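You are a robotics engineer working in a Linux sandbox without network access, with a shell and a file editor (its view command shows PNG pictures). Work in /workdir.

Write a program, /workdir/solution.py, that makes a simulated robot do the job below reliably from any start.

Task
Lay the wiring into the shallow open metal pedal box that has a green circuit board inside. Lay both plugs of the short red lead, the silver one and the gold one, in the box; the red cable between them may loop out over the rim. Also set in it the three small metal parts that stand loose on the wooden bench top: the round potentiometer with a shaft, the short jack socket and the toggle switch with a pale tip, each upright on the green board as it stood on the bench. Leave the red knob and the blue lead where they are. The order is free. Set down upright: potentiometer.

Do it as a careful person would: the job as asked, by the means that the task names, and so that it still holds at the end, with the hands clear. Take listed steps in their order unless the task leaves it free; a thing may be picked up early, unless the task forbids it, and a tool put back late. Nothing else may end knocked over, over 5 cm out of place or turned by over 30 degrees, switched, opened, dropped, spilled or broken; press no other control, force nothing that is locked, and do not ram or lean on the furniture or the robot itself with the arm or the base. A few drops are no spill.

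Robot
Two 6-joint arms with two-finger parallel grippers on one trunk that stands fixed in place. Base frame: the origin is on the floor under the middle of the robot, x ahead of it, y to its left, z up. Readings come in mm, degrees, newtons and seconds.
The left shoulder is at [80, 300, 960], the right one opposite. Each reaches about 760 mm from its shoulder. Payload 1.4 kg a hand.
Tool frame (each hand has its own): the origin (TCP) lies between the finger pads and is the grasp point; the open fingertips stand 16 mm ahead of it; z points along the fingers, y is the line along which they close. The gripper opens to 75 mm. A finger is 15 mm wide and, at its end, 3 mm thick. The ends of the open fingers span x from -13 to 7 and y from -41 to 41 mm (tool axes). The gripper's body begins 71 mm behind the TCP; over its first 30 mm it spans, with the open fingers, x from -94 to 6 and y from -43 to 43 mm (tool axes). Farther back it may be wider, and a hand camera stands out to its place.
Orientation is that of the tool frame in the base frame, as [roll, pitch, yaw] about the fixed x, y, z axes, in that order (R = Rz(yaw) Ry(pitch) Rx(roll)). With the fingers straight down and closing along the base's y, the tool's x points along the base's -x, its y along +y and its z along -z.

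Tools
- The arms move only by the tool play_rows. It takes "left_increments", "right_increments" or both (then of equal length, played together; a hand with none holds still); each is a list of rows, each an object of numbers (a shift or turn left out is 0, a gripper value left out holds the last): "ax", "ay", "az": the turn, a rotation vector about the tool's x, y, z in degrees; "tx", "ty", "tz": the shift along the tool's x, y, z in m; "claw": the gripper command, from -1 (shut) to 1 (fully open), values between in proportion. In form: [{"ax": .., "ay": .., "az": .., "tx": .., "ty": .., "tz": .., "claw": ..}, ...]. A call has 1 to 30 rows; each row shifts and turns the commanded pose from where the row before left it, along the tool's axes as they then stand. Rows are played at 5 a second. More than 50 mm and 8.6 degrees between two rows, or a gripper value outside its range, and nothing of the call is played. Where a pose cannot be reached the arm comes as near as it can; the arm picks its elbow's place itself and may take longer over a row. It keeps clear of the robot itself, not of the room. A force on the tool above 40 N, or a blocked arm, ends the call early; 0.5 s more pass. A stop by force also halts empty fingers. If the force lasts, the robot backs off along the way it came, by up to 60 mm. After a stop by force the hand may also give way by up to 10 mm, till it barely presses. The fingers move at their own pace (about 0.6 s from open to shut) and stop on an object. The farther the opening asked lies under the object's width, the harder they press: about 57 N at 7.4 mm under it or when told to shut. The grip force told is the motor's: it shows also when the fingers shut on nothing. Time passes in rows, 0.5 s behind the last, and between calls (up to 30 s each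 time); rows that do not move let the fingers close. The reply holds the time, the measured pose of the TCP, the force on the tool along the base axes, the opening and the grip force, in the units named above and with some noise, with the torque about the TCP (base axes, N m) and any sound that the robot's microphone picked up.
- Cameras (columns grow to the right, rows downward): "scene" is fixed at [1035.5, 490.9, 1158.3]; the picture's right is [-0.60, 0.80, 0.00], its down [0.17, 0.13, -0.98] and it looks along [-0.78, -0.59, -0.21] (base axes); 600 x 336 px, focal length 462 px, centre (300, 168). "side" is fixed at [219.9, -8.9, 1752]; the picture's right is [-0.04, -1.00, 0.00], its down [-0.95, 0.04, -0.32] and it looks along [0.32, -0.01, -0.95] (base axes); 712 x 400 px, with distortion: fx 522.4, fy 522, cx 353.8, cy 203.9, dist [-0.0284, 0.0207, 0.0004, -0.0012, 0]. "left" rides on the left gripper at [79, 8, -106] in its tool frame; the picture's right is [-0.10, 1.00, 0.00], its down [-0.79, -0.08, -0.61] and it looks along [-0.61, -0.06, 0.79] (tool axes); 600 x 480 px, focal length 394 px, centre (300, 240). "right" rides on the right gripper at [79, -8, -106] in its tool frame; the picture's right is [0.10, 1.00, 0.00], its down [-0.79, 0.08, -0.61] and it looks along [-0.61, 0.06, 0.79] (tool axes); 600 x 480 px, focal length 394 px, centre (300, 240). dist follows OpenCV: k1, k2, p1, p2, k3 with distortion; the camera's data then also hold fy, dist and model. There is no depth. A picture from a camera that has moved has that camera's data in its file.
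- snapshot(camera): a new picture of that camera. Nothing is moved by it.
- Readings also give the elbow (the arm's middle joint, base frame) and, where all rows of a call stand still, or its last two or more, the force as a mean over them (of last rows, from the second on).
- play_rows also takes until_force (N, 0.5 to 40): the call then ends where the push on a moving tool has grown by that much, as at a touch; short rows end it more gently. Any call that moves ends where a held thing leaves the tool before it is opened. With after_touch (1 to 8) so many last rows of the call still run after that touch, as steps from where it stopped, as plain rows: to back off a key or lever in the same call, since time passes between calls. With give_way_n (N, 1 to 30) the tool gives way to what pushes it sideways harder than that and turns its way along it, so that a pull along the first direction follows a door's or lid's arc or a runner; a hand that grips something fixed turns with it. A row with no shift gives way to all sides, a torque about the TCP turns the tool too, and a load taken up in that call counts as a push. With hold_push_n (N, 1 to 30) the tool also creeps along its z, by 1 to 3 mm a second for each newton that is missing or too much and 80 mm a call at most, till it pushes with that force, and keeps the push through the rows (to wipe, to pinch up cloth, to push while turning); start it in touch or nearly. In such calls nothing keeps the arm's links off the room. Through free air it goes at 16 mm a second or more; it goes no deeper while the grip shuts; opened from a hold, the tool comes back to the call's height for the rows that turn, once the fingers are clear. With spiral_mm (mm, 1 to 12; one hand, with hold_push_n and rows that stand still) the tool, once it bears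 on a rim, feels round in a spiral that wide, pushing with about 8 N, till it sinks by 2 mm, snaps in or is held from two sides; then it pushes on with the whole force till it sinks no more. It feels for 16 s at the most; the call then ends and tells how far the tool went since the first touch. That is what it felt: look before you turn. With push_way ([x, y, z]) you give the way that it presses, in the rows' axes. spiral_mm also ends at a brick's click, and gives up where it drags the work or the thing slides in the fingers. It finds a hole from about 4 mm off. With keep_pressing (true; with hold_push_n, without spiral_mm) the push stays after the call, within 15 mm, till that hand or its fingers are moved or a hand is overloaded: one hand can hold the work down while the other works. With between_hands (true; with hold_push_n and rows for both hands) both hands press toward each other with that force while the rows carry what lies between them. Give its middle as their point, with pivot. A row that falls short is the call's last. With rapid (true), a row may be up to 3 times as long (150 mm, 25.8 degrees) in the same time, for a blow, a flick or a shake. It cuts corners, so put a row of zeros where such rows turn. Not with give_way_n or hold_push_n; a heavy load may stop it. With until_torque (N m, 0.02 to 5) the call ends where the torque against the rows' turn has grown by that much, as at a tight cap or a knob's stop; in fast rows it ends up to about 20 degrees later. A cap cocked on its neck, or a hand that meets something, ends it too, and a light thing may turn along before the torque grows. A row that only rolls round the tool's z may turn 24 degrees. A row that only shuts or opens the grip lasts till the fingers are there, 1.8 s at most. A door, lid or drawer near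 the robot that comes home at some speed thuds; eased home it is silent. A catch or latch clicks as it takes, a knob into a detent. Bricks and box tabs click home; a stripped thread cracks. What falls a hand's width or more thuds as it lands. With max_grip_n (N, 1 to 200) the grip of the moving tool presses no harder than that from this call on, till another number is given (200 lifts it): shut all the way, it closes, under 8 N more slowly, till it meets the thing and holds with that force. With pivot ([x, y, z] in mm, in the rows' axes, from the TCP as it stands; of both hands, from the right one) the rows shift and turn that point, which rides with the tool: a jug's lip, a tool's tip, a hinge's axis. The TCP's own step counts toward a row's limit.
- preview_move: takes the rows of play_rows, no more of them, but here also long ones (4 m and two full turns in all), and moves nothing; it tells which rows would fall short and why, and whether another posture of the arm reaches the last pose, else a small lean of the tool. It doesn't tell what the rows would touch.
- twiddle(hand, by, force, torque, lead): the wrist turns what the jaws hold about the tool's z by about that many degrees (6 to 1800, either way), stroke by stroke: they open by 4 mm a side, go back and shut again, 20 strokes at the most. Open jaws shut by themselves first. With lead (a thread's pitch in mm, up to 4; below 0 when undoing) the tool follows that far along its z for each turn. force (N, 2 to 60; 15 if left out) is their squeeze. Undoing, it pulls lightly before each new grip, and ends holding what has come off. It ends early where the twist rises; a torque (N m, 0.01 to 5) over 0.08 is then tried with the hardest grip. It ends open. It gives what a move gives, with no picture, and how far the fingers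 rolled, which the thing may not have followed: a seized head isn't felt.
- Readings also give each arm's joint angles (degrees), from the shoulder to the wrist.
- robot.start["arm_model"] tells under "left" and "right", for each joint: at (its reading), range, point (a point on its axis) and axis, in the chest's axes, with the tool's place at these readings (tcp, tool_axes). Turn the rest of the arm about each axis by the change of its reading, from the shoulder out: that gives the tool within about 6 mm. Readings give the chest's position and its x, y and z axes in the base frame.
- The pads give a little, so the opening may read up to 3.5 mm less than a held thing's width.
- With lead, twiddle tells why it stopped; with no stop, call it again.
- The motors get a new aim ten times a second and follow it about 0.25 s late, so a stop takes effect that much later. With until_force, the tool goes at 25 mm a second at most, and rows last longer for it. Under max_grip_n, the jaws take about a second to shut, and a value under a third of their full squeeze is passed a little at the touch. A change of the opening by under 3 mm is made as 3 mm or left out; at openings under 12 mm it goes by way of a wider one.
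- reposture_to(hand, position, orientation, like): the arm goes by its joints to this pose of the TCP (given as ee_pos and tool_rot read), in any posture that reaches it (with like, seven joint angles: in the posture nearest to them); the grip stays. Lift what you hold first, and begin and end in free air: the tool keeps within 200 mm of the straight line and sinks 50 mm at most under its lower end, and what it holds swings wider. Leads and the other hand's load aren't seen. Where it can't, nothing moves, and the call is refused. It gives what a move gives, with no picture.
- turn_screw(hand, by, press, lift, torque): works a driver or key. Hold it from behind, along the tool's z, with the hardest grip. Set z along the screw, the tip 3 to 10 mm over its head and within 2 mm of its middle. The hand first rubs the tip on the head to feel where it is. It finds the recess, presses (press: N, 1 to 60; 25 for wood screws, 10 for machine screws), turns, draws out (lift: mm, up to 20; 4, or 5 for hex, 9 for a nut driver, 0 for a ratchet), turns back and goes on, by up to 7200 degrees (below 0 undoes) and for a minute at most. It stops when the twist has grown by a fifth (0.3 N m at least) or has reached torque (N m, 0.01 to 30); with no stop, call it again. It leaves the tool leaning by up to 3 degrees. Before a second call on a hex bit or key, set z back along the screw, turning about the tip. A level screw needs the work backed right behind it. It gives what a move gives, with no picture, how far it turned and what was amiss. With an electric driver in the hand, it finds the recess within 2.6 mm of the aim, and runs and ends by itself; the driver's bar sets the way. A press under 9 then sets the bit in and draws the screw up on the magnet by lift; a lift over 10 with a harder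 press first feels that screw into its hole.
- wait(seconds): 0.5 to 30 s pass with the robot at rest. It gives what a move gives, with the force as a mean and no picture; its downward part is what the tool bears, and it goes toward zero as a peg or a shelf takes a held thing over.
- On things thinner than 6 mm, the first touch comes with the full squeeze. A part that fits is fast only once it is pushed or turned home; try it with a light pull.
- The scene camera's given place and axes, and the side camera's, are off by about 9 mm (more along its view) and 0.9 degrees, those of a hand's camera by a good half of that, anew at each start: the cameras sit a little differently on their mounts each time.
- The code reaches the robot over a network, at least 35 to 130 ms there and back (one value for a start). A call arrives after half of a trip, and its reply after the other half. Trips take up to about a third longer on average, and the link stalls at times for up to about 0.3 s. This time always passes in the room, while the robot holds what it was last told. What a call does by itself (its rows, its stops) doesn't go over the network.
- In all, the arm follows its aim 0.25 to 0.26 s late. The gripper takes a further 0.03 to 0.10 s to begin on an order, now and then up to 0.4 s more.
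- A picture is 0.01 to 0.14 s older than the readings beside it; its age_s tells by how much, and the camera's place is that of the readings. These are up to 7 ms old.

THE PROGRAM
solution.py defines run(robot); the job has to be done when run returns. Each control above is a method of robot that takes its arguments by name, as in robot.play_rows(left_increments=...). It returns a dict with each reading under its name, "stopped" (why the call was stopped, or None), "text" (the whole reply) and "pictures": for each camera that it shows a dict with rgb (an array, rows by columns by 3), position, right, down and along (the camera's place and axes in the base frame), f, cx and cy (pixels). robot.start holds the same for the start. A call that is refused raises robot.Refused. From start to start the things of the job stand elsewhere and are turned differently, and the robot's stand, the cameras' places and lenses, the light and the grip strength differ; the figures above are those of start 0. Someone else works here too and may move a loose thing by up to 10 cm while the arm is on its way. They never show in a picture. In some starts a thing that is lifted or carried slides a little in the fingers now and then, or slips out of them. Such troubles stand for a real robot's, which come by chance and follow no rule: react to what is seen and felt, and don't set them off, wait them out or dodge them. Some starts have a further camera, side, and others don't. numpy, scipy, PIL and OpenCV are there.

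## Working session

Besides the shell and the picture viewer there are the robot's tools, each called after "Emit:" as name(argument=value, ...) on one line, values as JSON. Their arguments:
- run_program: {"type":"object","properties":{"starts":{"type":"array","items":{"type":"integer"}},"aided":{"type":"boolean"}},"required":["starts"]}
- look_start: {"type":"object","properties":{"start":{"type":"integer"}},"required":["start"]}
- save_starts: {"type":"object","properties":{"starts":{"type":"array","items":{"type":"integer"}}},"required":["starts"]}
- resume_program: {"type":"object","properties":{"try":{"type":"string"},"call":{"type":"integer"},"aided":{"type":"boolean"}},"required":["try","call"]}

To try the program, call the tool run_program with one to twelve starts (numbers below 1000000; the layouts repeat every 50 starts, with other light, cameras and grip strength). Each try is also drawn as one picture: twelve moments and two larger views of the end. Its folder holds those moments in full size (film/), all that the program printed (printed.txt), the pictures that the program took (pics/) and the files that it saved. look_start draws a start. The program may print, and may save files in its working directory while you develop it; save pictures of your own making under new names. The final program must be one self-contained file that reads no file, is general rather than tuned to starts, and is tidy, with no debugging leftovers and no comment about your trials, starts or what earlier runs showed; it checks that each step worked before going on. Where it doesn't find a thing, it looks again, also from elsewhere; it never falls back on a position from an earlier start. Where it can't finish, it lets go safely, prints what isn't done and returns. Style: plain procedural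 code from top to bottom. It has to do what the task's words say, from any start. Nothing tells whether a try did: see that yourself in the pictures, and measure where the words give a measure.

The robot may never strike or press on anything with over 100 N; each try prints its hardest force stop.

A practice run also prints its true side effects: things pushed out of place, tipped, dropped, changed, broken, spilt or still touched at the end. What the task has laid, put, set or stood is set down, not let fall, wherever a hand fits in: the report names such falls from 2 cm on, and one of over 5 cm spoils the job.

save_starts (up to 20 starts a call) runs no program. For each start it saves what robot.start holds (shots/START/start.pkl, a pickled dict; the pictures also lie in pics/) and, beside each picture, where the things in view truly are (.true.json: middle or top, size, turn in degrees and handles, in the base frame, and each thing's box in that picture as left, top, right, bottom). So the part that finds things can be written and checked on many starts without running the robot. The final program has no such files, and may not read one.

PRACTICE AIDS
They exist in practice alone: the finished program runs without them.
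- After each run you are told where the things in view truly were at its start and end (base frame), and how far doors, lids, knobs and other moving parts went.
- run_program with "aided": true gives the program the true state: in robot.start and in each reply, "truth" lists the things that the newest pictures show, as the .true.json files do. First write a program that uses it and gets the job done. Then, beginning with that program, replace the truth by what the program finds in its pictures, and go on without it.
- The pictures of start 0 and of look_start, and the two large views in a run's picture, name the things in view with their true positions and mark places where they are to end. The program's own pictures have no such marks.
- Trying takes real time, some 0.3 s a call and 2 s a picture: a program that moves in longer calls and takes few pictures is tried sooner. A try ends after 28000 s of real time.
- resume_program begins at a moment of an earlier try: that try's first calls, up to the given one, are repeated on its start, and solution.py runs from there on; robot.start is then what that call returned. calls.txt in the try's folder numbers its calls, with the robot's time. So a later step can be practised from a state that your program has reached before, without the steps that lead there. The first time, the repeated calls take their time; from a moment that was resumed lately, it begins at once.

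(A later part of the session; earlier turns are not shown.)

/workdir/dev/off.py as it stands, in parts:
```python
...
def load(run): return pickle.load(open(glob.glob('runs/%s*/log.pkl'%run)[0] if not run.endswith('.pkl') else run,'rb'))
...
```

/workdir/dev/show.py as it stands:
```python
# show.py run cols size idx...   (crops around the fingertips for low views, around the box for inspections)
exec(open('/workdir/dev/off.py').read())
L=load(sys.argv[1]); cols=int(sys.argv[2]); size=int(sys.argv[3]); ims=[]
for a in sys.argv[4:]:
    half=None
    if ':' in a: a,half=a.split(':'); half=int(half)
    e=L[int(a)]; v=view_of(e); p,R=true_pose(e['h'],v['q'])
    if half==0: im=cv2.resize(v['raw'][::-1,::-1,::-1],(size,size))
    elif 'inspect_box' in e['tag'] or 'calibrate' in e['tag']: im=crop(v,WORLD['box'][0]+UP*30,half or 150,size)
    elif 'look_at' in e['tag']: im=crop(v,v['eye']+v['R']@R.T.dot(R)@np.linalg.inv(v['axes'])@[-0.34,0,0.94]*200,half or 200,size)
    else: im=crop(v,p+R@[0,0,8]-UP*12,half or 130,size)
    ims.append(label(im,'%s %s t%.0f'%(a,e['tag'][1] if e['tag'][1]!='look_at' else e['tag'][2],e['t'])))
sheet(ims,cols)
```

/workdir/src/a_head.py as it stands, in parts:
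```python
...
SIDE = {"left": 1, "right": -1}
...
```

View /workdir/m.png

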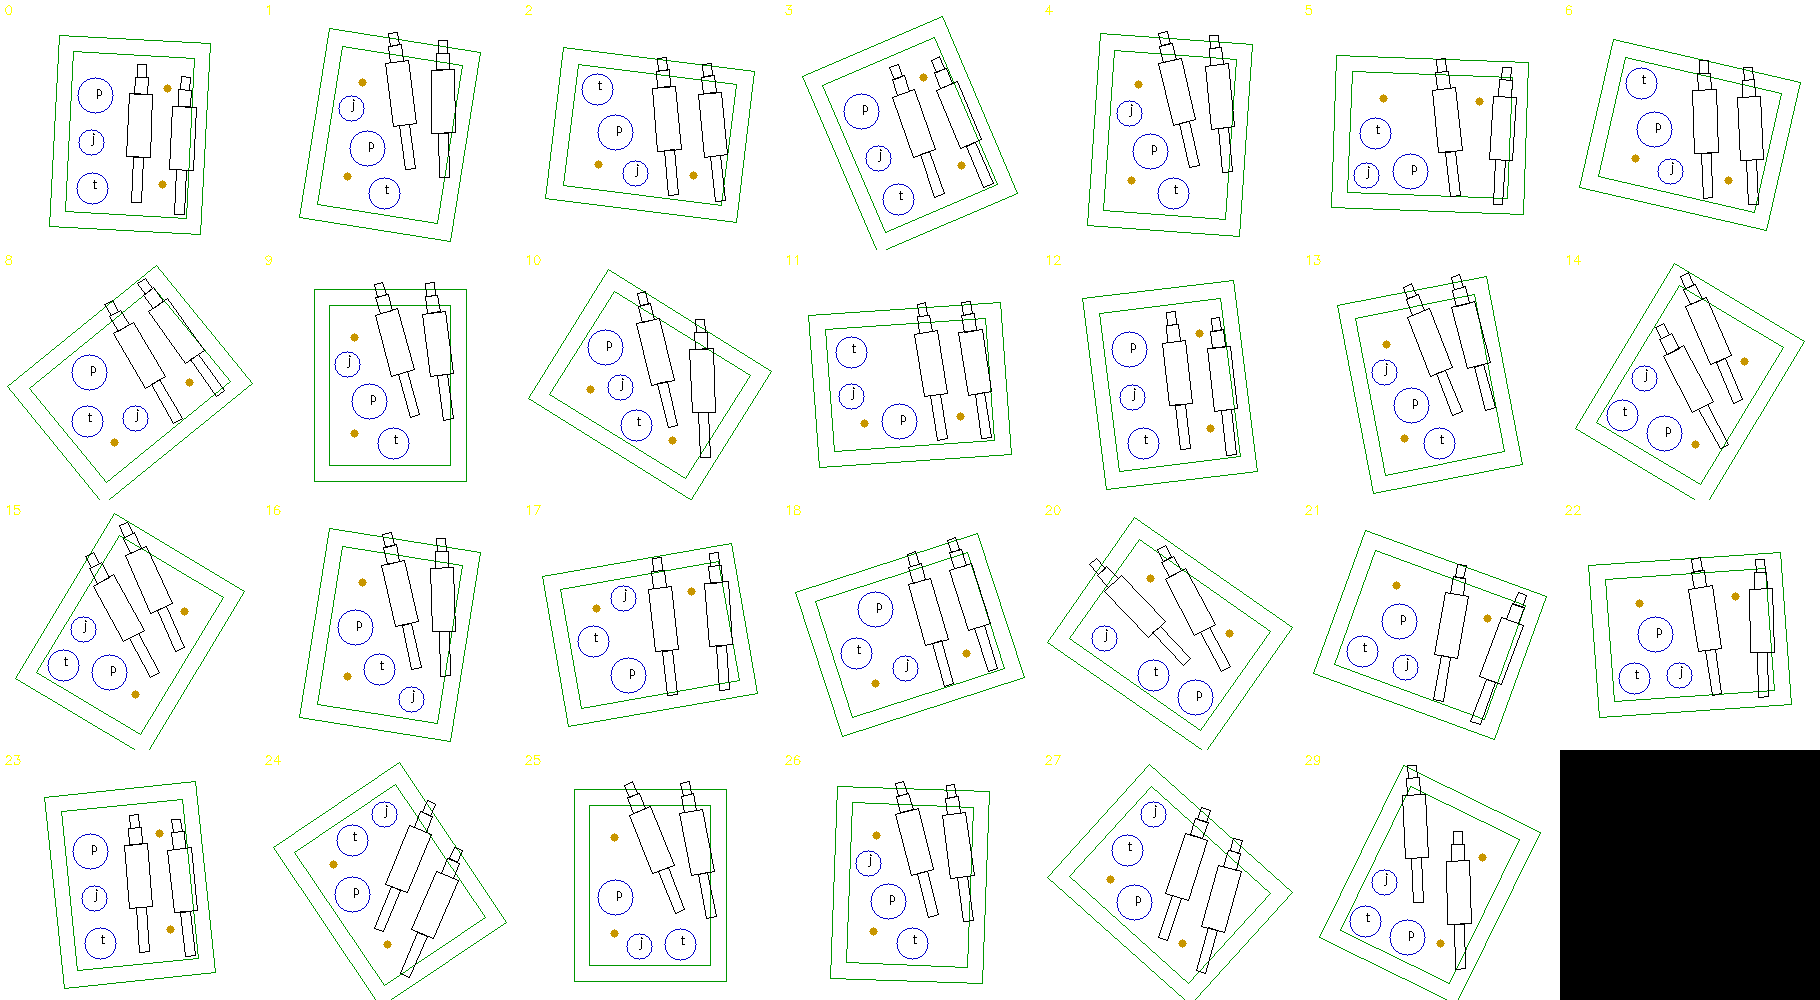

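Emit:
run_program(starts=[1,2,3,4,5,6], aided=true)

```text
start 1: the program ran to its end; ended at 227 s after 154 calls; force stops 0; side effects: none; picture: runs/014_start1/film.png
truly, at the start (base frame, mm): red lead silver plug middle [513.0, -135.0, 867.0], turned -90.0 degrees; open pedal chassis middle [540.0, 35.0, 880.0], turned 171.0 degrees; red lead gold plug middle [513.0, -195.0, 867.0], turned 90.0 degrees; potentiometer middle [614.0, 226.0, 875.0], turned -112.0 degrees; spare jack middle [538.0, 217.0, 868.0], turned 75.0 degrees; spare toggle middle [640.0, 180.0, 880.0], turned -150.0 degrees; spare knob middle [520.0, 280.0, 867.0], turned 90.0 degrees; blue lead silver plug middle [513.0, -275.0, 867.0], turned -90.0 degrees; blue lead gold plug middle [513.0, -335.0, 867.0], turned 90.0 degrees; rechargeable battery middle [550.0, -455.0, 889.0], turned -90.0 degrees; blue lead middle [625.0, -299.0, 864.0]; rechargeable battery middle [550.0, -485.0, 889.0], turned -90.0 degrees; battery holder middle [550.0, -500.0, 871.0], turned -90.0 degrees; rechargeable battery middle [550.0, -515.0, 889.0], turned -90.0 degrees; red lead middle [625.0, -159.0, 864.0]; rechargeable battery middle [550.0, -545.0, 889.0], turned -90.0 degrees
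truly, at the end (base frame, mm): red lead silver plug middle [550.0, 35.0, 895.0], turned 104.0 degrees; open pedal chassis middle [540.0, 34.0, 880.0], turned 171.0 degrees; red lead gold plug middle [548.0, 4.0, 896.0], turned 86.0 degrees; potentiometer middle [549.0, 58.0, 903.0], turned -134.0 degrees; spare jack middle [502.0, 23.0, 896.0], turned 52.0 degrees; spare toggle middle [526.0, 40.0, 908.0], turned -167.0 degrees; spare knob middle [520.0, 280.0, 867.0], turned 90.0 degrees; blue lead gold plug middle [513.0, -335.0, 867.0], turned 90.0 degrees; blue lead silver plug middle [513.0, -275.0, 867.0], turned -90.0 degrees; rechargeable battery middle [550.0, -455.0, 889.0], turned -90.0 degrees; rechargeable battery middle [550.0, -485.0, 889.0], turned -90.0 degrees; rechargeable battery middle [550.0, -515.0, 889.0], turned -90.0 degrees; battery holder middle [550.0, -500.0, 871.0], turned -90.0 degrees; rechargeable battery middle [550.0, -545.0, 889.0], turned -90.0 degrees; blue lead middle [625.0, -299.0, 864.0]; guitar pickup middle [540.0, -670.0, 869.0], turned -100.0 degrees
truly, parts that move: tuner power switch turns from -12 (shut) to 12 (open) degrees: -12 at the start, -12 to -12 on the way, -12 at the end; guitar volume knob turns from 0 (shut) to 300 (open) degrees: 300 at the start, 300 to 300 on the way, 300 at the end

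start 2: the program ran to its end; ended at 228 s after 158 calls; force stops 0; side effects: none; picture: runs/014_start2/film.png
truly, at the start (base frame, mm): red lead silver plug middle [463.0, -185.0, 867.0], turned -90.0 degrees; open pedal chassis middle [568.0, -79.0, 880.0], turned -97.0 degrees; red lead gold plug middle [463.0, -245.0, 867.0], turned 90.0 degrees; potentiometer middle [516.0, 15.0, 875.0], turned -63.0 degrees; spare jack middle [491.0, 122.0, 868.0], turned 50.0 degrees; spare toggle middle [463.0, 159.0, 880.0], turned 131.0 degrees; blue lead silver plug middle [463.0, -325.0, 867.0], turned -90.0 degrees; spare knob middle [470.0, 230.0, 867.0], turned 90.0 degrees; blue lead gold plug middle [463.0, -385.0, 867.0], turned 90.0 degrees; blue lead middle [575.0, -349.0, 864.0]; red lead middle [575.0, -209.0, 864.0]; rechargeable battery middle [500.0, -505.0, 889.0], turned -90.0 degrees; rechargeable battery middle [500.0, -535.0, 889.0], turned -90.0 degrees; battery holder middle [500.0, -550.0, 871.0], turned -90.0 degrees; rechargeable battery middle [500.0, -565.0, 889.0], turned -90.0 degrees; guitar lead silver plug middle [681.0, -157.0, 867.0], turned 151.0 degrees
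truly, at the end (base frame, mm): red lead silver plug middle [562.0, -85.0, 896.0], turned 100.0 degrees; open pedal chassis middle [568.0, -79.0, 880.0], turned -97.0 degrees; red lead gold plug middle [560.0, -123.0, 896.0], turned 86.0 degrees; potentiometer middle [568.0, -55.0, 903.0], turned -49.0 degrees; spare jack middle [543.0, -72.0, 896.0], turned 66.0 degrees; spare toggle middle [598.0, -50.0, 908.0], turned 96.0 degrees; blue lead gold plug middle [463.0, -385.0, 867.0], turned 90.0 degrees; blue lead silver plug middle [463.0, -325.0, 867.0], turned -90.0 degrees; spare knob middle [470.0, 230.0, 867.0], turned 90.0 degrees; rechargeable battery middle [500.0, -505.0, 889.0], turned -90.0 degrees; rechargeable battery middle [500.0, -535.0, 889.0], turned -90.0 degrees; battery holder middle [500.0, -550.0, 871.0], turned -90.0 degrees; rechargeable battery middle [500.0, -565.0, 889.0], turned -90.0 degrees; blue lead middle [575.0, -349.0, 864.0]; rechargeable battery middle [500.0, -595.0, 889.0], turned -90.0 degrees; battery tester middle [680.0, -500.0, 901.0], turned -90.0 degrees
truly, parts that move: tuner power switch turns from -12 (shut) to 12 (open) degrees: -12 at the start, -12 to -12 on the way, -12 at the end

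start 3: the program ran to its end; ended at 410 s after 291 calls; force stops 0; side effects: pot is still touched; picture: runs/014_start3/film.png
truly, at the start (base frame, mm): red lead silver plug middle [463.0, -185.0, 867.0], turned -90.0 degrees; open pedal chassis middle [502.0, -30.0, 880.0], turned 23.0 degrees; red lead gold plug middle [463.0, -245.0, 867.0], turned 90.0 degrees; potentiometer middle [509.0, 116.0, 875.0], turned -64.0 degrees; spare jack middle [519.0, 240.0, 868.0], turned -134.0 degrees; spare toggle middle [567.0, 221.0, 880.0], turned 153.0 degrees; blue lead silver plug middle [463.0, -325.0, 867.0], turned -90.0 degrees; spare knob middle [470.0, 230.0, 867.0], turned 90.0 degrees; blue lead gold plug middle [463.0, -385.0, 867.0], turned 90.0 degrees; blue lead middle [575.0, -349.0, 864.0]; red lead middle [575.0, -209.0, 864.0]; rechargeable battery middle [500.0, -505.0, 889.0], turned -90.0 degrees; rechargeable battery middle [500.0, -535.0, 889.0], turned -90.0 degrees; battery holder middle [500.0, -550.0, 871.0], turned -90.0 degrees; rechargeable battery middle [500.0, -565.0, 889.0], turned -90.0 degrees; guitar lead silver plug middle [681.0, -157.0, 867.0], turned 151.0 degrees
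truly, at the end (base frame, mm): red lead silver plug middle [463.0, -185.0, 867.0], turned -90.0 degrees; open pedal chassis middle [502.0, -30.0, 880.0], turned 23.0 degrees; red lead gold plug middle [463.0, -245.0, 867.0], turned 90.0 degrees; potentiometer middle [311.0, 368.0, 1004.0], turned -27.0 degrees; spare jack middle [487.0, -9.0, 896.0], turned -113.0 degrees; spare toggle middle [567.0, 221.0, 880.0], turned 153.0 degrees; blue lead gold plug middle [463.0, -385.0, 867.0], turned 90.0 degrees; blue lead silver plug middle [463.0, -325.0, 867.0], turned -90.0 degrees; spare knob middle [470.0, 230.0, 867.0], turned 90.0 degrees; rechargeable battery middle [500.0, -505.0, 889.0], turned -90.0 degrees; rechargeable battery middle [500.0, -535.0, 889.0], turned -90.0 degrees; battery holder middle [500.0, -550.0, 871.0], turned -90.0 degrees; rechargeable battery middle [500.0, -565.0, 889.0], turned -90.0 degrees; blue lead middle [575.0, -349.0, 864.0]; rechargeable battery middle [500.0, -595.0, 889.0], turned -90.0 degrees; red lead middle [575.0, -209.0, 864.0]
truly, parts that move: tuner power switch turns from -12 (shut) to 12 (open) degrees: -12 at the start, -12 to -12 on the way, -12 at the end; guitar sixth string slides from 0 (shut) to 3 (open) mm: -0 at the start, -0 to -0 on the way, -0 at the end; guitar fifth string slides from 0 (shut) to 3 (open) mm: -0 at the start, -0 to -0 on the way, -0 at the end; guitar fourth string slides from 0 (shut) to 3 (open) mm: -0 at the start, -0 to -0 on the way, -0 at the end
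the jack is not in the fingers
the left arm was stopped (stopped in row 3 (left hand): the held thing left the tool; the commanded pose is now the measured one)
the potentiometer is not to be found
the potentiometer is not to be found
the potentiometer is not to be found
the potentiometer is not to be found
the potentiometer is not to be found
the potentiometer is not to be found
the potentiometer is not to be found
the potentiometer is not to be found
the potentiometer is not to be found
Not done: potentiometer
Not done: toggle
Not done: silver plug
Not done: gold plug

start 4: the program ran to its end; ended at 228 s after 165 calls; force stops 0; side effects: none; picture: runs/014_start4/film.png
truly, at the start (base frame, mm): red lead silver plug middle [513.0, -185.0, 867.0], turned -90.0 degrees; open pedal chassis middle [575.0, -71.0, 880.0], turned 176.0 degrees; red lead gold plug middle [513.0, -245.0, 867.0], turned 90.0 degrees; potentiometer middle [463.0, 222.0, 875.0], turned -10.0 degrees; spare jack middle [683.0, 247.0, 868.0], turned 25.0 degrees; spare toggle middle [569.0, 6.0, 880.0], turned -62.0 degrees; blue lead silver plug middle [513.0, -325.0, 867.0], turned -90.0 degrees; spare knob middle [520.0, 230.0, 867.0], turned 90.0 degrees; blue lead gold plug middle [513.0, -385.0, 867.0], turned 90.0 degrees; blue lead middle [625.0, -349.0, 864.0]; red lead middle [625.0, -209.0, 864.0]; rechargeable battery middle [550.0, -505.0, 889.0], turned -90.0 degrees; rechargeable battery middle [550.0, -535.0, 889.0], turned -90.0 degrees; battery holder middle [550.0, -550.0, 871.0], turned -90.0 degrees; rechargeable battery middle [550.0, -565.0, 889.0], turned -90.0 degrees; rechargeable battery middle [550.0, -595.0, 889.0], turned -90.0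 degrees
truly, at the end (base frame, mm): red lead silver plug middle [582.0, -72.0, 896.0], turned 112.0 degrees; open pedal chassis middle [575.0, -71.0, 880.0], turned 177.0 degrees; red lead gold plug middle [581.0, -102.0, 895.0], turned 95.0 degrees; potentiometer middle [562.0, -57.0, 903.0], turned -33.0 degrees; spare jack middle [588.0, -43.0, 896.0], turned -2.0 degrees; spare toggle middle [536.0, -74.0, 908.0], turned -68.0 degrees; blue lead gold plug middle [513.0, -385.0, 867.0], turned 90.0 degrees; blue lead silver plug middle [513.0, -325.0, 867.0], turned -90.0 degrees; spare knob middle [520.0, 230.0, 867.0], turned 90.0 degrees; rechargeable battery middle [550.0, -505.0, 889.0], turned -90.0 degrees; rechargeable battery middle [550.0, -535.0, 889.0], turned -90.0 degrees; battery holder middle [550.0, -550.0, 871.0], turned -90.0 degrees; rechargeable battery middle [550.0, -565.0, 889.0], turned -90.0 degrees; blue lead middle [625.0, -349.0, 864.0]; rechargeable battery middle [550.0, -595.0, 889.0], turned -90.0 degrees; guitar pickup middle [540.0, -720.0, 869.0], turned -100.0 degrees
truly, parts that move: tuner power switch turns from -12 (shut) to 12 (open) degrees: -12 at the start, -12 to -12 on the way, -12 at the end; guitar sixth string slides from 0 (shut) to 3 (open) mm: -0 at the start, -0 to -0 on the way, -0 at the end; guitar fifth string slides from 0 (shut) to 3 (open) mm: -0 at the start, -0 to -0 on the way, -0 at the end
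the potentiometer is no longer where it was

start 5: the program crashed; ended at 36 s after 22 calls; force stops 0; side effects: none; picture: runs/014_start5/film.png
truly, at the start (base frame, mm): red lead silver plug middle [513.0, -185.0, 867.0], turned -90.0 degrees; open pedal chassis middle [628.0, -53.0, 880.0], turned 88.0 degrees; red lead gold plug middle [513.0, -245.0, 867.0], turned 90.0 degrees; potentiometer middle [538.0, 127.0, 875.0], turned -26.0 degrees; spare jack middle [631.0, 74.0, 868.0], turned 29.0 degrees; spare toggle middle [483.0, 114.0, 880.0], turned 146.0 degrees; blue lead silver plug middle [513.0, -325.0, 867.0], turned -90.0 degrees; spare knob middle [520.0, 230.0, 867.0], turned 90.0 degrees; blue lead gold plug middle [513.0, -385.0, 867.0], turned 90.0 degrees; blue lead middle [625.0, -349.0, 864.0]; red lead middle [625.0, -209.0, 864.0]; rechargeable battery middle [550.0, -505.0, 889.0], turned -90.0 degrees; rechargeable battery middle [550.0, -535.0, 889.0], turned -90.0 degrees; battery holder middle [550.0, -550.0, 871.0], turned -90.0 degrees; rechargeable battery middle [550.0, -565.0, 889.0], turned -90.0 degrees; rechargeable battery middle [550.0, -595.0, 889.0], turned -90.0 degrees
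truly, at the end (base frame, mm): red lead silver plug middle [513.0, -185.0, 867.0], turned -90.0 degrees; open pedal chassis middle [628.0, -53.0, 880.0], turned 88.0 degrees; red lead gold plug middle [513.0, -245.0, 867.0], turned 90.0 degrees; potentiometer middle [538.0, 127.0, 875.0], turned -26.0 degrees; spare jack middle [631.0, 74.0, 868.0], turned 29.0 degrees; spare toggle middle [483.0, 114.0, 880.0], turned 146.0 degrees; red lead middle [625.0, -209.0, 864.0]; guitar lead silver plug middle [731.0, -157.0, 867.0], turned 151.0 degrees; spare knob middle [520.0, 230.0, 867.0], turned 90.0 degrees; blue lead silver plug middle [513.0, -325.0, 867.0], turned -90.0 degrees; blue lead middle [625.0, -349.0, 864.0]; tuner power switch middle [877.0, -148.0, 909.0], turned to -12.0 degrees (shut -12.0, open 12.0); blue lead gold plug middle [513.0, -385.0, 867.0], turned 90.0 degrees; guitar lead gold plug middle [876.0, -230.0, 918.0], turned -90.0 degrees; needle tuner middle [920.0, -190.0, 882.0], turned -90.0 degrees; guitar lead middle [850.0, -343.0, 878.0]
truly, parts that move: tuner power switch turns from -12 (shut) to 12 (open) degrees: -12 at the start, -12 to -12 on the way, -12 at the end
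Traceback (most recent call last):
  File "solution.py", line 1181, in run
    try: _run(robot)
         ~~~~^^^^^^^
  File "solution.py", line 1116, in run
    start_up(robot)
    ~~~~~~~~^^^^^^^
  File "solution.py", line 1099, in start_up
    calibrate(robot, "right")
    ~~~~~~~~~^^^^^^^^^^^^^^^^
  File "solution.py", line 573, in calibrate
    raise Trouble(f"the {hand} fingertips do not show clearly")
<run_path>.Trouble: the right fingertips do not show clearly

start 6: the program ran to its end; ended at 224 s after 153 calls; force stops 0; side effects: none; picture: runs/014_start6/film.png
truly, at the start (base frame, mm): red lead silver plug middle [513.0, -185.0, 867.0], turned -90.0 degrees; open pedal chassis middle [502.0, -14.0, 880.0], turned -103.0 degrees; red lead gold plug middle [513.0, -245.0, 867.0], turned 90.0 degrees; potentiometer middle [532.0, 103.0, 875.0], turned -26.0 degrees; spare jack middle [560.0, 227.0, 868.0], turned 145.0 degrees; spare toggle middle [665.0, 196.0, 880.0], turned -31.0 degrees; blue lead silver plug middle [513.0, -325.0, 867.0], turned -90.0 degrees; spare knob middle [520.0, 230.0, 867.0], turned 90.0 degrees; blue lead gold plug middle [513.0, -385.0, 867.0], turned 90.0 degrees; blue lead middle [625.0, -349.0, 864.0]; red lead middle [625.0, -209.0, 864.0]; rechargeable battery middle [550.0, -505.0, 889.0], turned -90.0 degrees; rechargeable battery middle [550.0, -535.0, 889.0], turned -90.0 degrees; battery holder middle [550.0, -550.0, 871.0], turned -90.0 degrees; rechargeable battery middle [550.0, -565.0, 889.0], turned -90.0 degrees; rechargeable battery middle [550.0, -595.0, 889.0], turned -90.0 degrees
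truly, at the end (base frame, mm): red lead silver plug middle [491.0, -23.0, 896.0], turned -96.0 degrees; open pedal chassis middle [502.0, -14.0, 880.0], turned -103.0 degrees; red lead gold plug middle [489.0, -53.0, 896.0], turned -63.0 degrees; potentiometer middle [506.0, 10.0, 903.0], turned -29.0 degrees; spare jack middle [478.0, -2.0, 896.0], turned 135.0 degrees; spare toggle middle [536.0, 15.0, 908.0], turned -87.0 degrees; blue lead gold plug middle [513.0, -385.0, 867.0], turned 90.0 degrees; blue lead silver plug middle [513.0, -325.0, 867.0], turned -90.0 degrees; spare knob middle [520.0, 230.0, 867.0], turned 90.0 degrees; rechargeable battery middle [550.0, -505.0, 889.0], turned -90.0 degrees; rechargeable battery middle [550.0, -535.0, 889.0], turned -90.0 degrees; battery holder middle [550.0, -550.0, 871.0], turned -90.0 degrees; rechargeable battery middle [550.0, -565.0, 889.0], turned -90.0 degrees; blue lead middle [625.0, -349.0, 864.0]; rechargeable battery middle [550.0, -595.0, 889.0], turned -90.0 degrees; guitar pickup middle [540.0, -720.0, 869.0], turned -100.0 degrees
truly, parts that move: tuner power switch turns from -12 (shut) to 12 (open) degrees: -12 at the start, -12 to -12 on the way, -12 at the end; guitar volume knob turns from 0 (shut) to 300 (open) degrees: 300 at the start, 300 to 300 on the way, 300 at the end; guitar tone knob turns from 0 (shut) to 300 (open) degrees: 300 at the start, 300 to 300 on the way, 300 at the end
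```

```bash
cd /workdir; grep -v '  down' runs/014_start3/notes.txt | head -70 | cut -c1-150
```

```text
[9] ===== jack 45.0 25
[10] survey (520, 170) toggle [565.3 223.8 860.2] 0.59 | err [1.9 2.3 0.2] tilt 0 yaw 153.0
[11] locate toggle 0 [565.6 222.4 860.1] [0. 0. 1.] 0.65 | err [2.2 0.9 0.1] tilt 0 yaw 153.0
[11] survey (520, 170) potentiometer [508.5 119.2 859.9] 0.57 | err [ 1.4  3.6 -0.1] tilt 0 yaw -64.0
[12] locate potentiometer 0 [508.7 114.8 858.6] [0. 0. 1.] 0.57 | err [ 1.5 -0.8 -1.4] tilt 0 yaw -64.0
[12] survey (520, 170) jack [517.8 242.1 860.3] 0.75 | err [2.7 2.4 0.3] tilt 0 yaw -134.0
[13] locate jack 0 [518.7 241.5 859.9] [0. 0. 1.] 0.81 | err [ 3.6  1.7 -0.1] tilt 0 yaw -134.0
[13] layout 5.8 [487.3 -11.6 887.5] 0
[14] track jack [ 2.1 -1.9 -1. ] 0.72 True | err [ 5.8 -0.2 -1.1] tilt 0 yaw -134.0
[14] grasp jack tilt 36 36 az -7 w 31.5
[14] glided [0.7 0.6 1.3]
[14] at grasp [ 0.2 -0.3 -0.2]
[15] track jack [ 0.2 -2.2 -0.7] 0.61 True | err [ 6.  -2.4 -1.9] tilt 0 yaw -134.0
[15] closed 0.0
[15] TROUBLE the jack is not in the fingers
[16] box 68 [-1.  -1.5 -0.1] [-0.   0.1 -0.1]
[16] ===== jack 71.5 45
[17] locate jack 0 [541.6 244.  860.5] [0. 0. 1.] 0.78 | err [2.9 3.5 0.5] tilt 0 yaw -112.0
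[17] layout 5.7 [486.4 -12.7 887.5] 0
[18] track jack [ 1.7 -2.7 -1.3] 0.73 True | err [ 4.6  0.8 -0.8] tilt 0 yaw -112.0
[18] grasp jack tilt 36 34 az -31 w 31.5
[18] glided [-1.9 -0.4  0.6]
[18] at grasp [-0.6  0.3 -1. ]
[19] track jack [ 0.3 -2.7 -1.3] 0.65 True | err [ 4.9 -2.  -2.2] tilt 0 yaw -112.0
[19] glided [-0.7  1.9  0.3]
[19] at grasp [-0.7  0.9  0.4]
[20] track jack [ 0.5 -0.4  0.1] 0.68 True | err [ 5.4 -2.4 -2.1] tilt 0 yaw -112.0
[20] closed 7.8
[21] load jack 1 [-1.5  0.  -1. ] [-0.  0.  1.] 1 0.62 | err [ 2.2 -2.4 -1.2] tilt 2 yaw -113.0
[21] hover box 62 [ 0.4 -1.2 -0.2] [-0.4  0.1  0.3]
[21] release jack tilt 34 az -36 miss 1
[21] at 10 [-0.1  0.8 10.8]
[21] settled [-0.1  0.8 10.8]
[21] touched [ 0.5 -0.4 -0.3]
[22]    truth | err [ 0.1 -1.4 -0.5] tilt 0 yaw -113.0
[23] box 62 [-0.  -0.  -0.3] [-0.   0.1  0. ]
[23] inspect jack 0 [-0.5  1.7  0.4] 0.78 | err [-0.3  0.3 -0.1] tilt 0 yaw -113.0
[23] ===== potentiometer 105.0 69
[24] locate potentiometer 0 [509.7 117.6 858.8] [0. 0. 1.] 0.55 | err [ 3.3  3.6 -1.2] tilt 0 yaw -64.0
[24] layout 5.8 [515.   -1.8 887.5] 0
[25] track potentiometer [ 1.2 -2.2  0.3] 0.56 True | err [ 4.5  1.4 -0.8] tilt 0 yaw -64.0
[25] grasp potentiometer tilt 36 36 az -22 w 28
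[25] glided [-0.  -0.8  0.1]
[25] at grasp [-0.  -0.8  0.1]
[26] track potentiometer [-0.  -2.7 -1.4] 0.59 True | err [ 4.4 -1.3 -2.2] tilt 0 yaw -64.0
[26] glided [1.1 0.7 1.7]
[26] at grasp [1.  0.2 0.2]
[27] track potentiometer [-0.  -0.7  0.4] 0.61 True | err [ 4.4 -2.  -1.8] tilt 0 yaw -64.0
[27] STOPPED 80 stopped in row 3 (left hand): the held thing left the tool; the commanded pose is now the measured one
[27] TROUBLE the left arm was stopped (stopped in row 3 (left hand): the held thing left the tool; the commanded pose is now the measured one)
[28] box 59 [-0.2 -0.1 -0.4] [-0.1  0.2 -0.1]
[28] inspect jack 0 [ 0.  -0.  -0.2] 0.76 | err [-0.3  0.2 -0.2] tilt 0 yaw -113.0
[28] ===== potentiometer 121.3 83
[29] locate potentiometer 0 None None 0 
[30] locate potentiometer 25 [573.4 107.4 859.5] [0. 0. 1.] 0.24 | err [ 99.9  -1.1 -96.5] tilt 22 yaw -42.0
[31] locate potentiometer -25 [536.1  64.5 859.7] [0. 0. 1.] 0.19 | err [ 54.  -71.1 -91.3] tilt 23 yaw -92.0
[32] survey (520, 170) potentiometer [581.  139.1 859.8] 0.17 | err [ 132.6  -44.  -130.2] tilt 23 yaw -61.0
[33] survey (420, 200) potentiometer [470.  176.8 860.6] 0.18 | err [ 106.8  -31.1 -137.4] tilt 29 yaw -62.0
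[34] survey (630, 200) potentiometer None 0 
[35] survey (520, 320) potentiometer [577.3 312.2 860.5] 0.22 | err [ 134.6    0.2 -131.5] tilt 23 yaw -42.0
[36] survey (620, 20) potentiometer [683.1 -26.6 860.5] 0.17 | err [ 162.1  -94.7 -111.5] tilt 7 yaw -69.0
[37] survey (420, 20) potentiometer [442.2 -11.6 887. ] 0.19 | err [  79.1  -71.6 -103. ] tilt 23 yaw -82.0
[38] survey (520, -120) potentiometer [ 569.6 -187.6  859.2] 0.13 | err [ 126.  -137.6 -112.8] tilt 7 yaw -84.0
[39] survey (330, 120) potentiometer [372.6  81.  860.8] 0.21 | err [  91.6  -60.9 -138.2] tilt 28 yaw -80.0
[39] TROUBLE the potentiometer is not to be found
[40] box 56 [-0.  -0.3  0.1] [-0.1  0.2 -0. ]
[40] inspect jack 0 [ 0.2 -0.1  0.3] 0.74 | err [-0.1  0.1  0. ] tilt 0 yaw -113.0
[40] ===== potentiometer 155.8 108
[41] survey (520, 170) potentiometer [571.6 144.  860. ] 0.18 | err [ 123.1  -39.9 -130. ] tilt 23 yaw -60.0
[42] survey (420, 200) potentiometer [468.  175.4 860.6] 0.17 | err [ 106.7  -32.3 -137.4] tilt 29 yaw -62.0
```

```bash
cd /workdir && python dev/show.py 014_start3 4 400 14 15 17 19 20 21 22 25 26 27 28 29; python - <<'E'
exec(open('/workdir/dev/off.py').read())
for s in (1,2,3,4,5,6):
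    L=load('014_start%d'%s)
    for h in SIDE:
        e=[x for x in L if x['h']==h]
        if e: a=e[-1]['arm']; print(s,h,a['errors'],a['mount'],len(a['sightings']),round(e[-1]['world'].get('misfit',0),1))
E
sed -n 78,84p runs/014_start3/calls.txt | cut -c1-400
```

```text
1 left [ 0.4 -0.9  0.1  2.8  3.3  0.9 -0.2  0.4  0.1  4.3 -0.4 -0.1 -0.2] [-2.   2.3 -1.5] 5 1.3
1 right [ 0.7  0.   0.3  0.1 -0.1 -0.1  0.2  0.3  1.   0.5 -0.   0.2 -0.2] [ 3.1  3.3 -6.1] 5 1.3
2 left [-0.4  0.   0.1 -1.3  1.7 -0.1  0.5  0.6  0.6 -0.   0.3  0.2 -0.1] [ 1.7 -5.  -4.5] 5 1.4
2 right [-0.6  0.4  0.1 -0.7  0.6 -0.9 -0.3  0.1  0.1 -1.2 -0.2 -0.1  0.2] [ 0.2  2.4 -5.8] 5 1.4
3 left [-0.7  0.4  0.6 -0.1  1.5 -0.5  0.3  0.4  0.4  0.9  0.1  0.2  0.3] [-0.3  1.2  0.2] 5 0.9
3 right [ 0.  -0.3  0.6  2.3 -0.8 -0.8  0.2  0.2 -0.4 -4.4  0.2 -1.1  0.5] [0. 0. 0.] 4 4.3
4 left [-0.3  0.   0.4  1.1  0.9  0.7  0.7  0.2  0.6 -1.1  0.1  0.7 -0.3] [ 5.8 -3.8 -1.1] 5 2.2
4 right [-0.6  0.1  0.5  1.9  0.6  4.5 -0.   0.3  0.3  1.1  0.3 -0.2  0. ] [-1.2 -3.3  4.3] 5 2.2
5 right [-0.  -2.3 -1.4 -2.2 -0.5 -2.5  0.8  0.6  0.1 10.6  0.8  1.4  0.2] [0. 0. 0.] 8 4.2
6 left [ 0.6 -0.2  0.4  0.3 -1.8 -3.3  0.1  0.5  0.7  2.2  0.1  0.2  0.1] [ 4.5 -2.   3. ] 5 2.0
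6 right [-0.3  0.1  0.3  1.  -0.4  1.7 -0.   0.4 -0.3 -0.5  0.  -0.2 -0. ] [ 2.3  7.1 -0.8] 5 2.0
78 115.6 s play_rows
79 115.7 s snapshot
80 117.4 s play_rows
81 119.0 s play_rows
82 121.3 s play_rows
83 121.4 s snapshot
84 123.6 s play_rows
```

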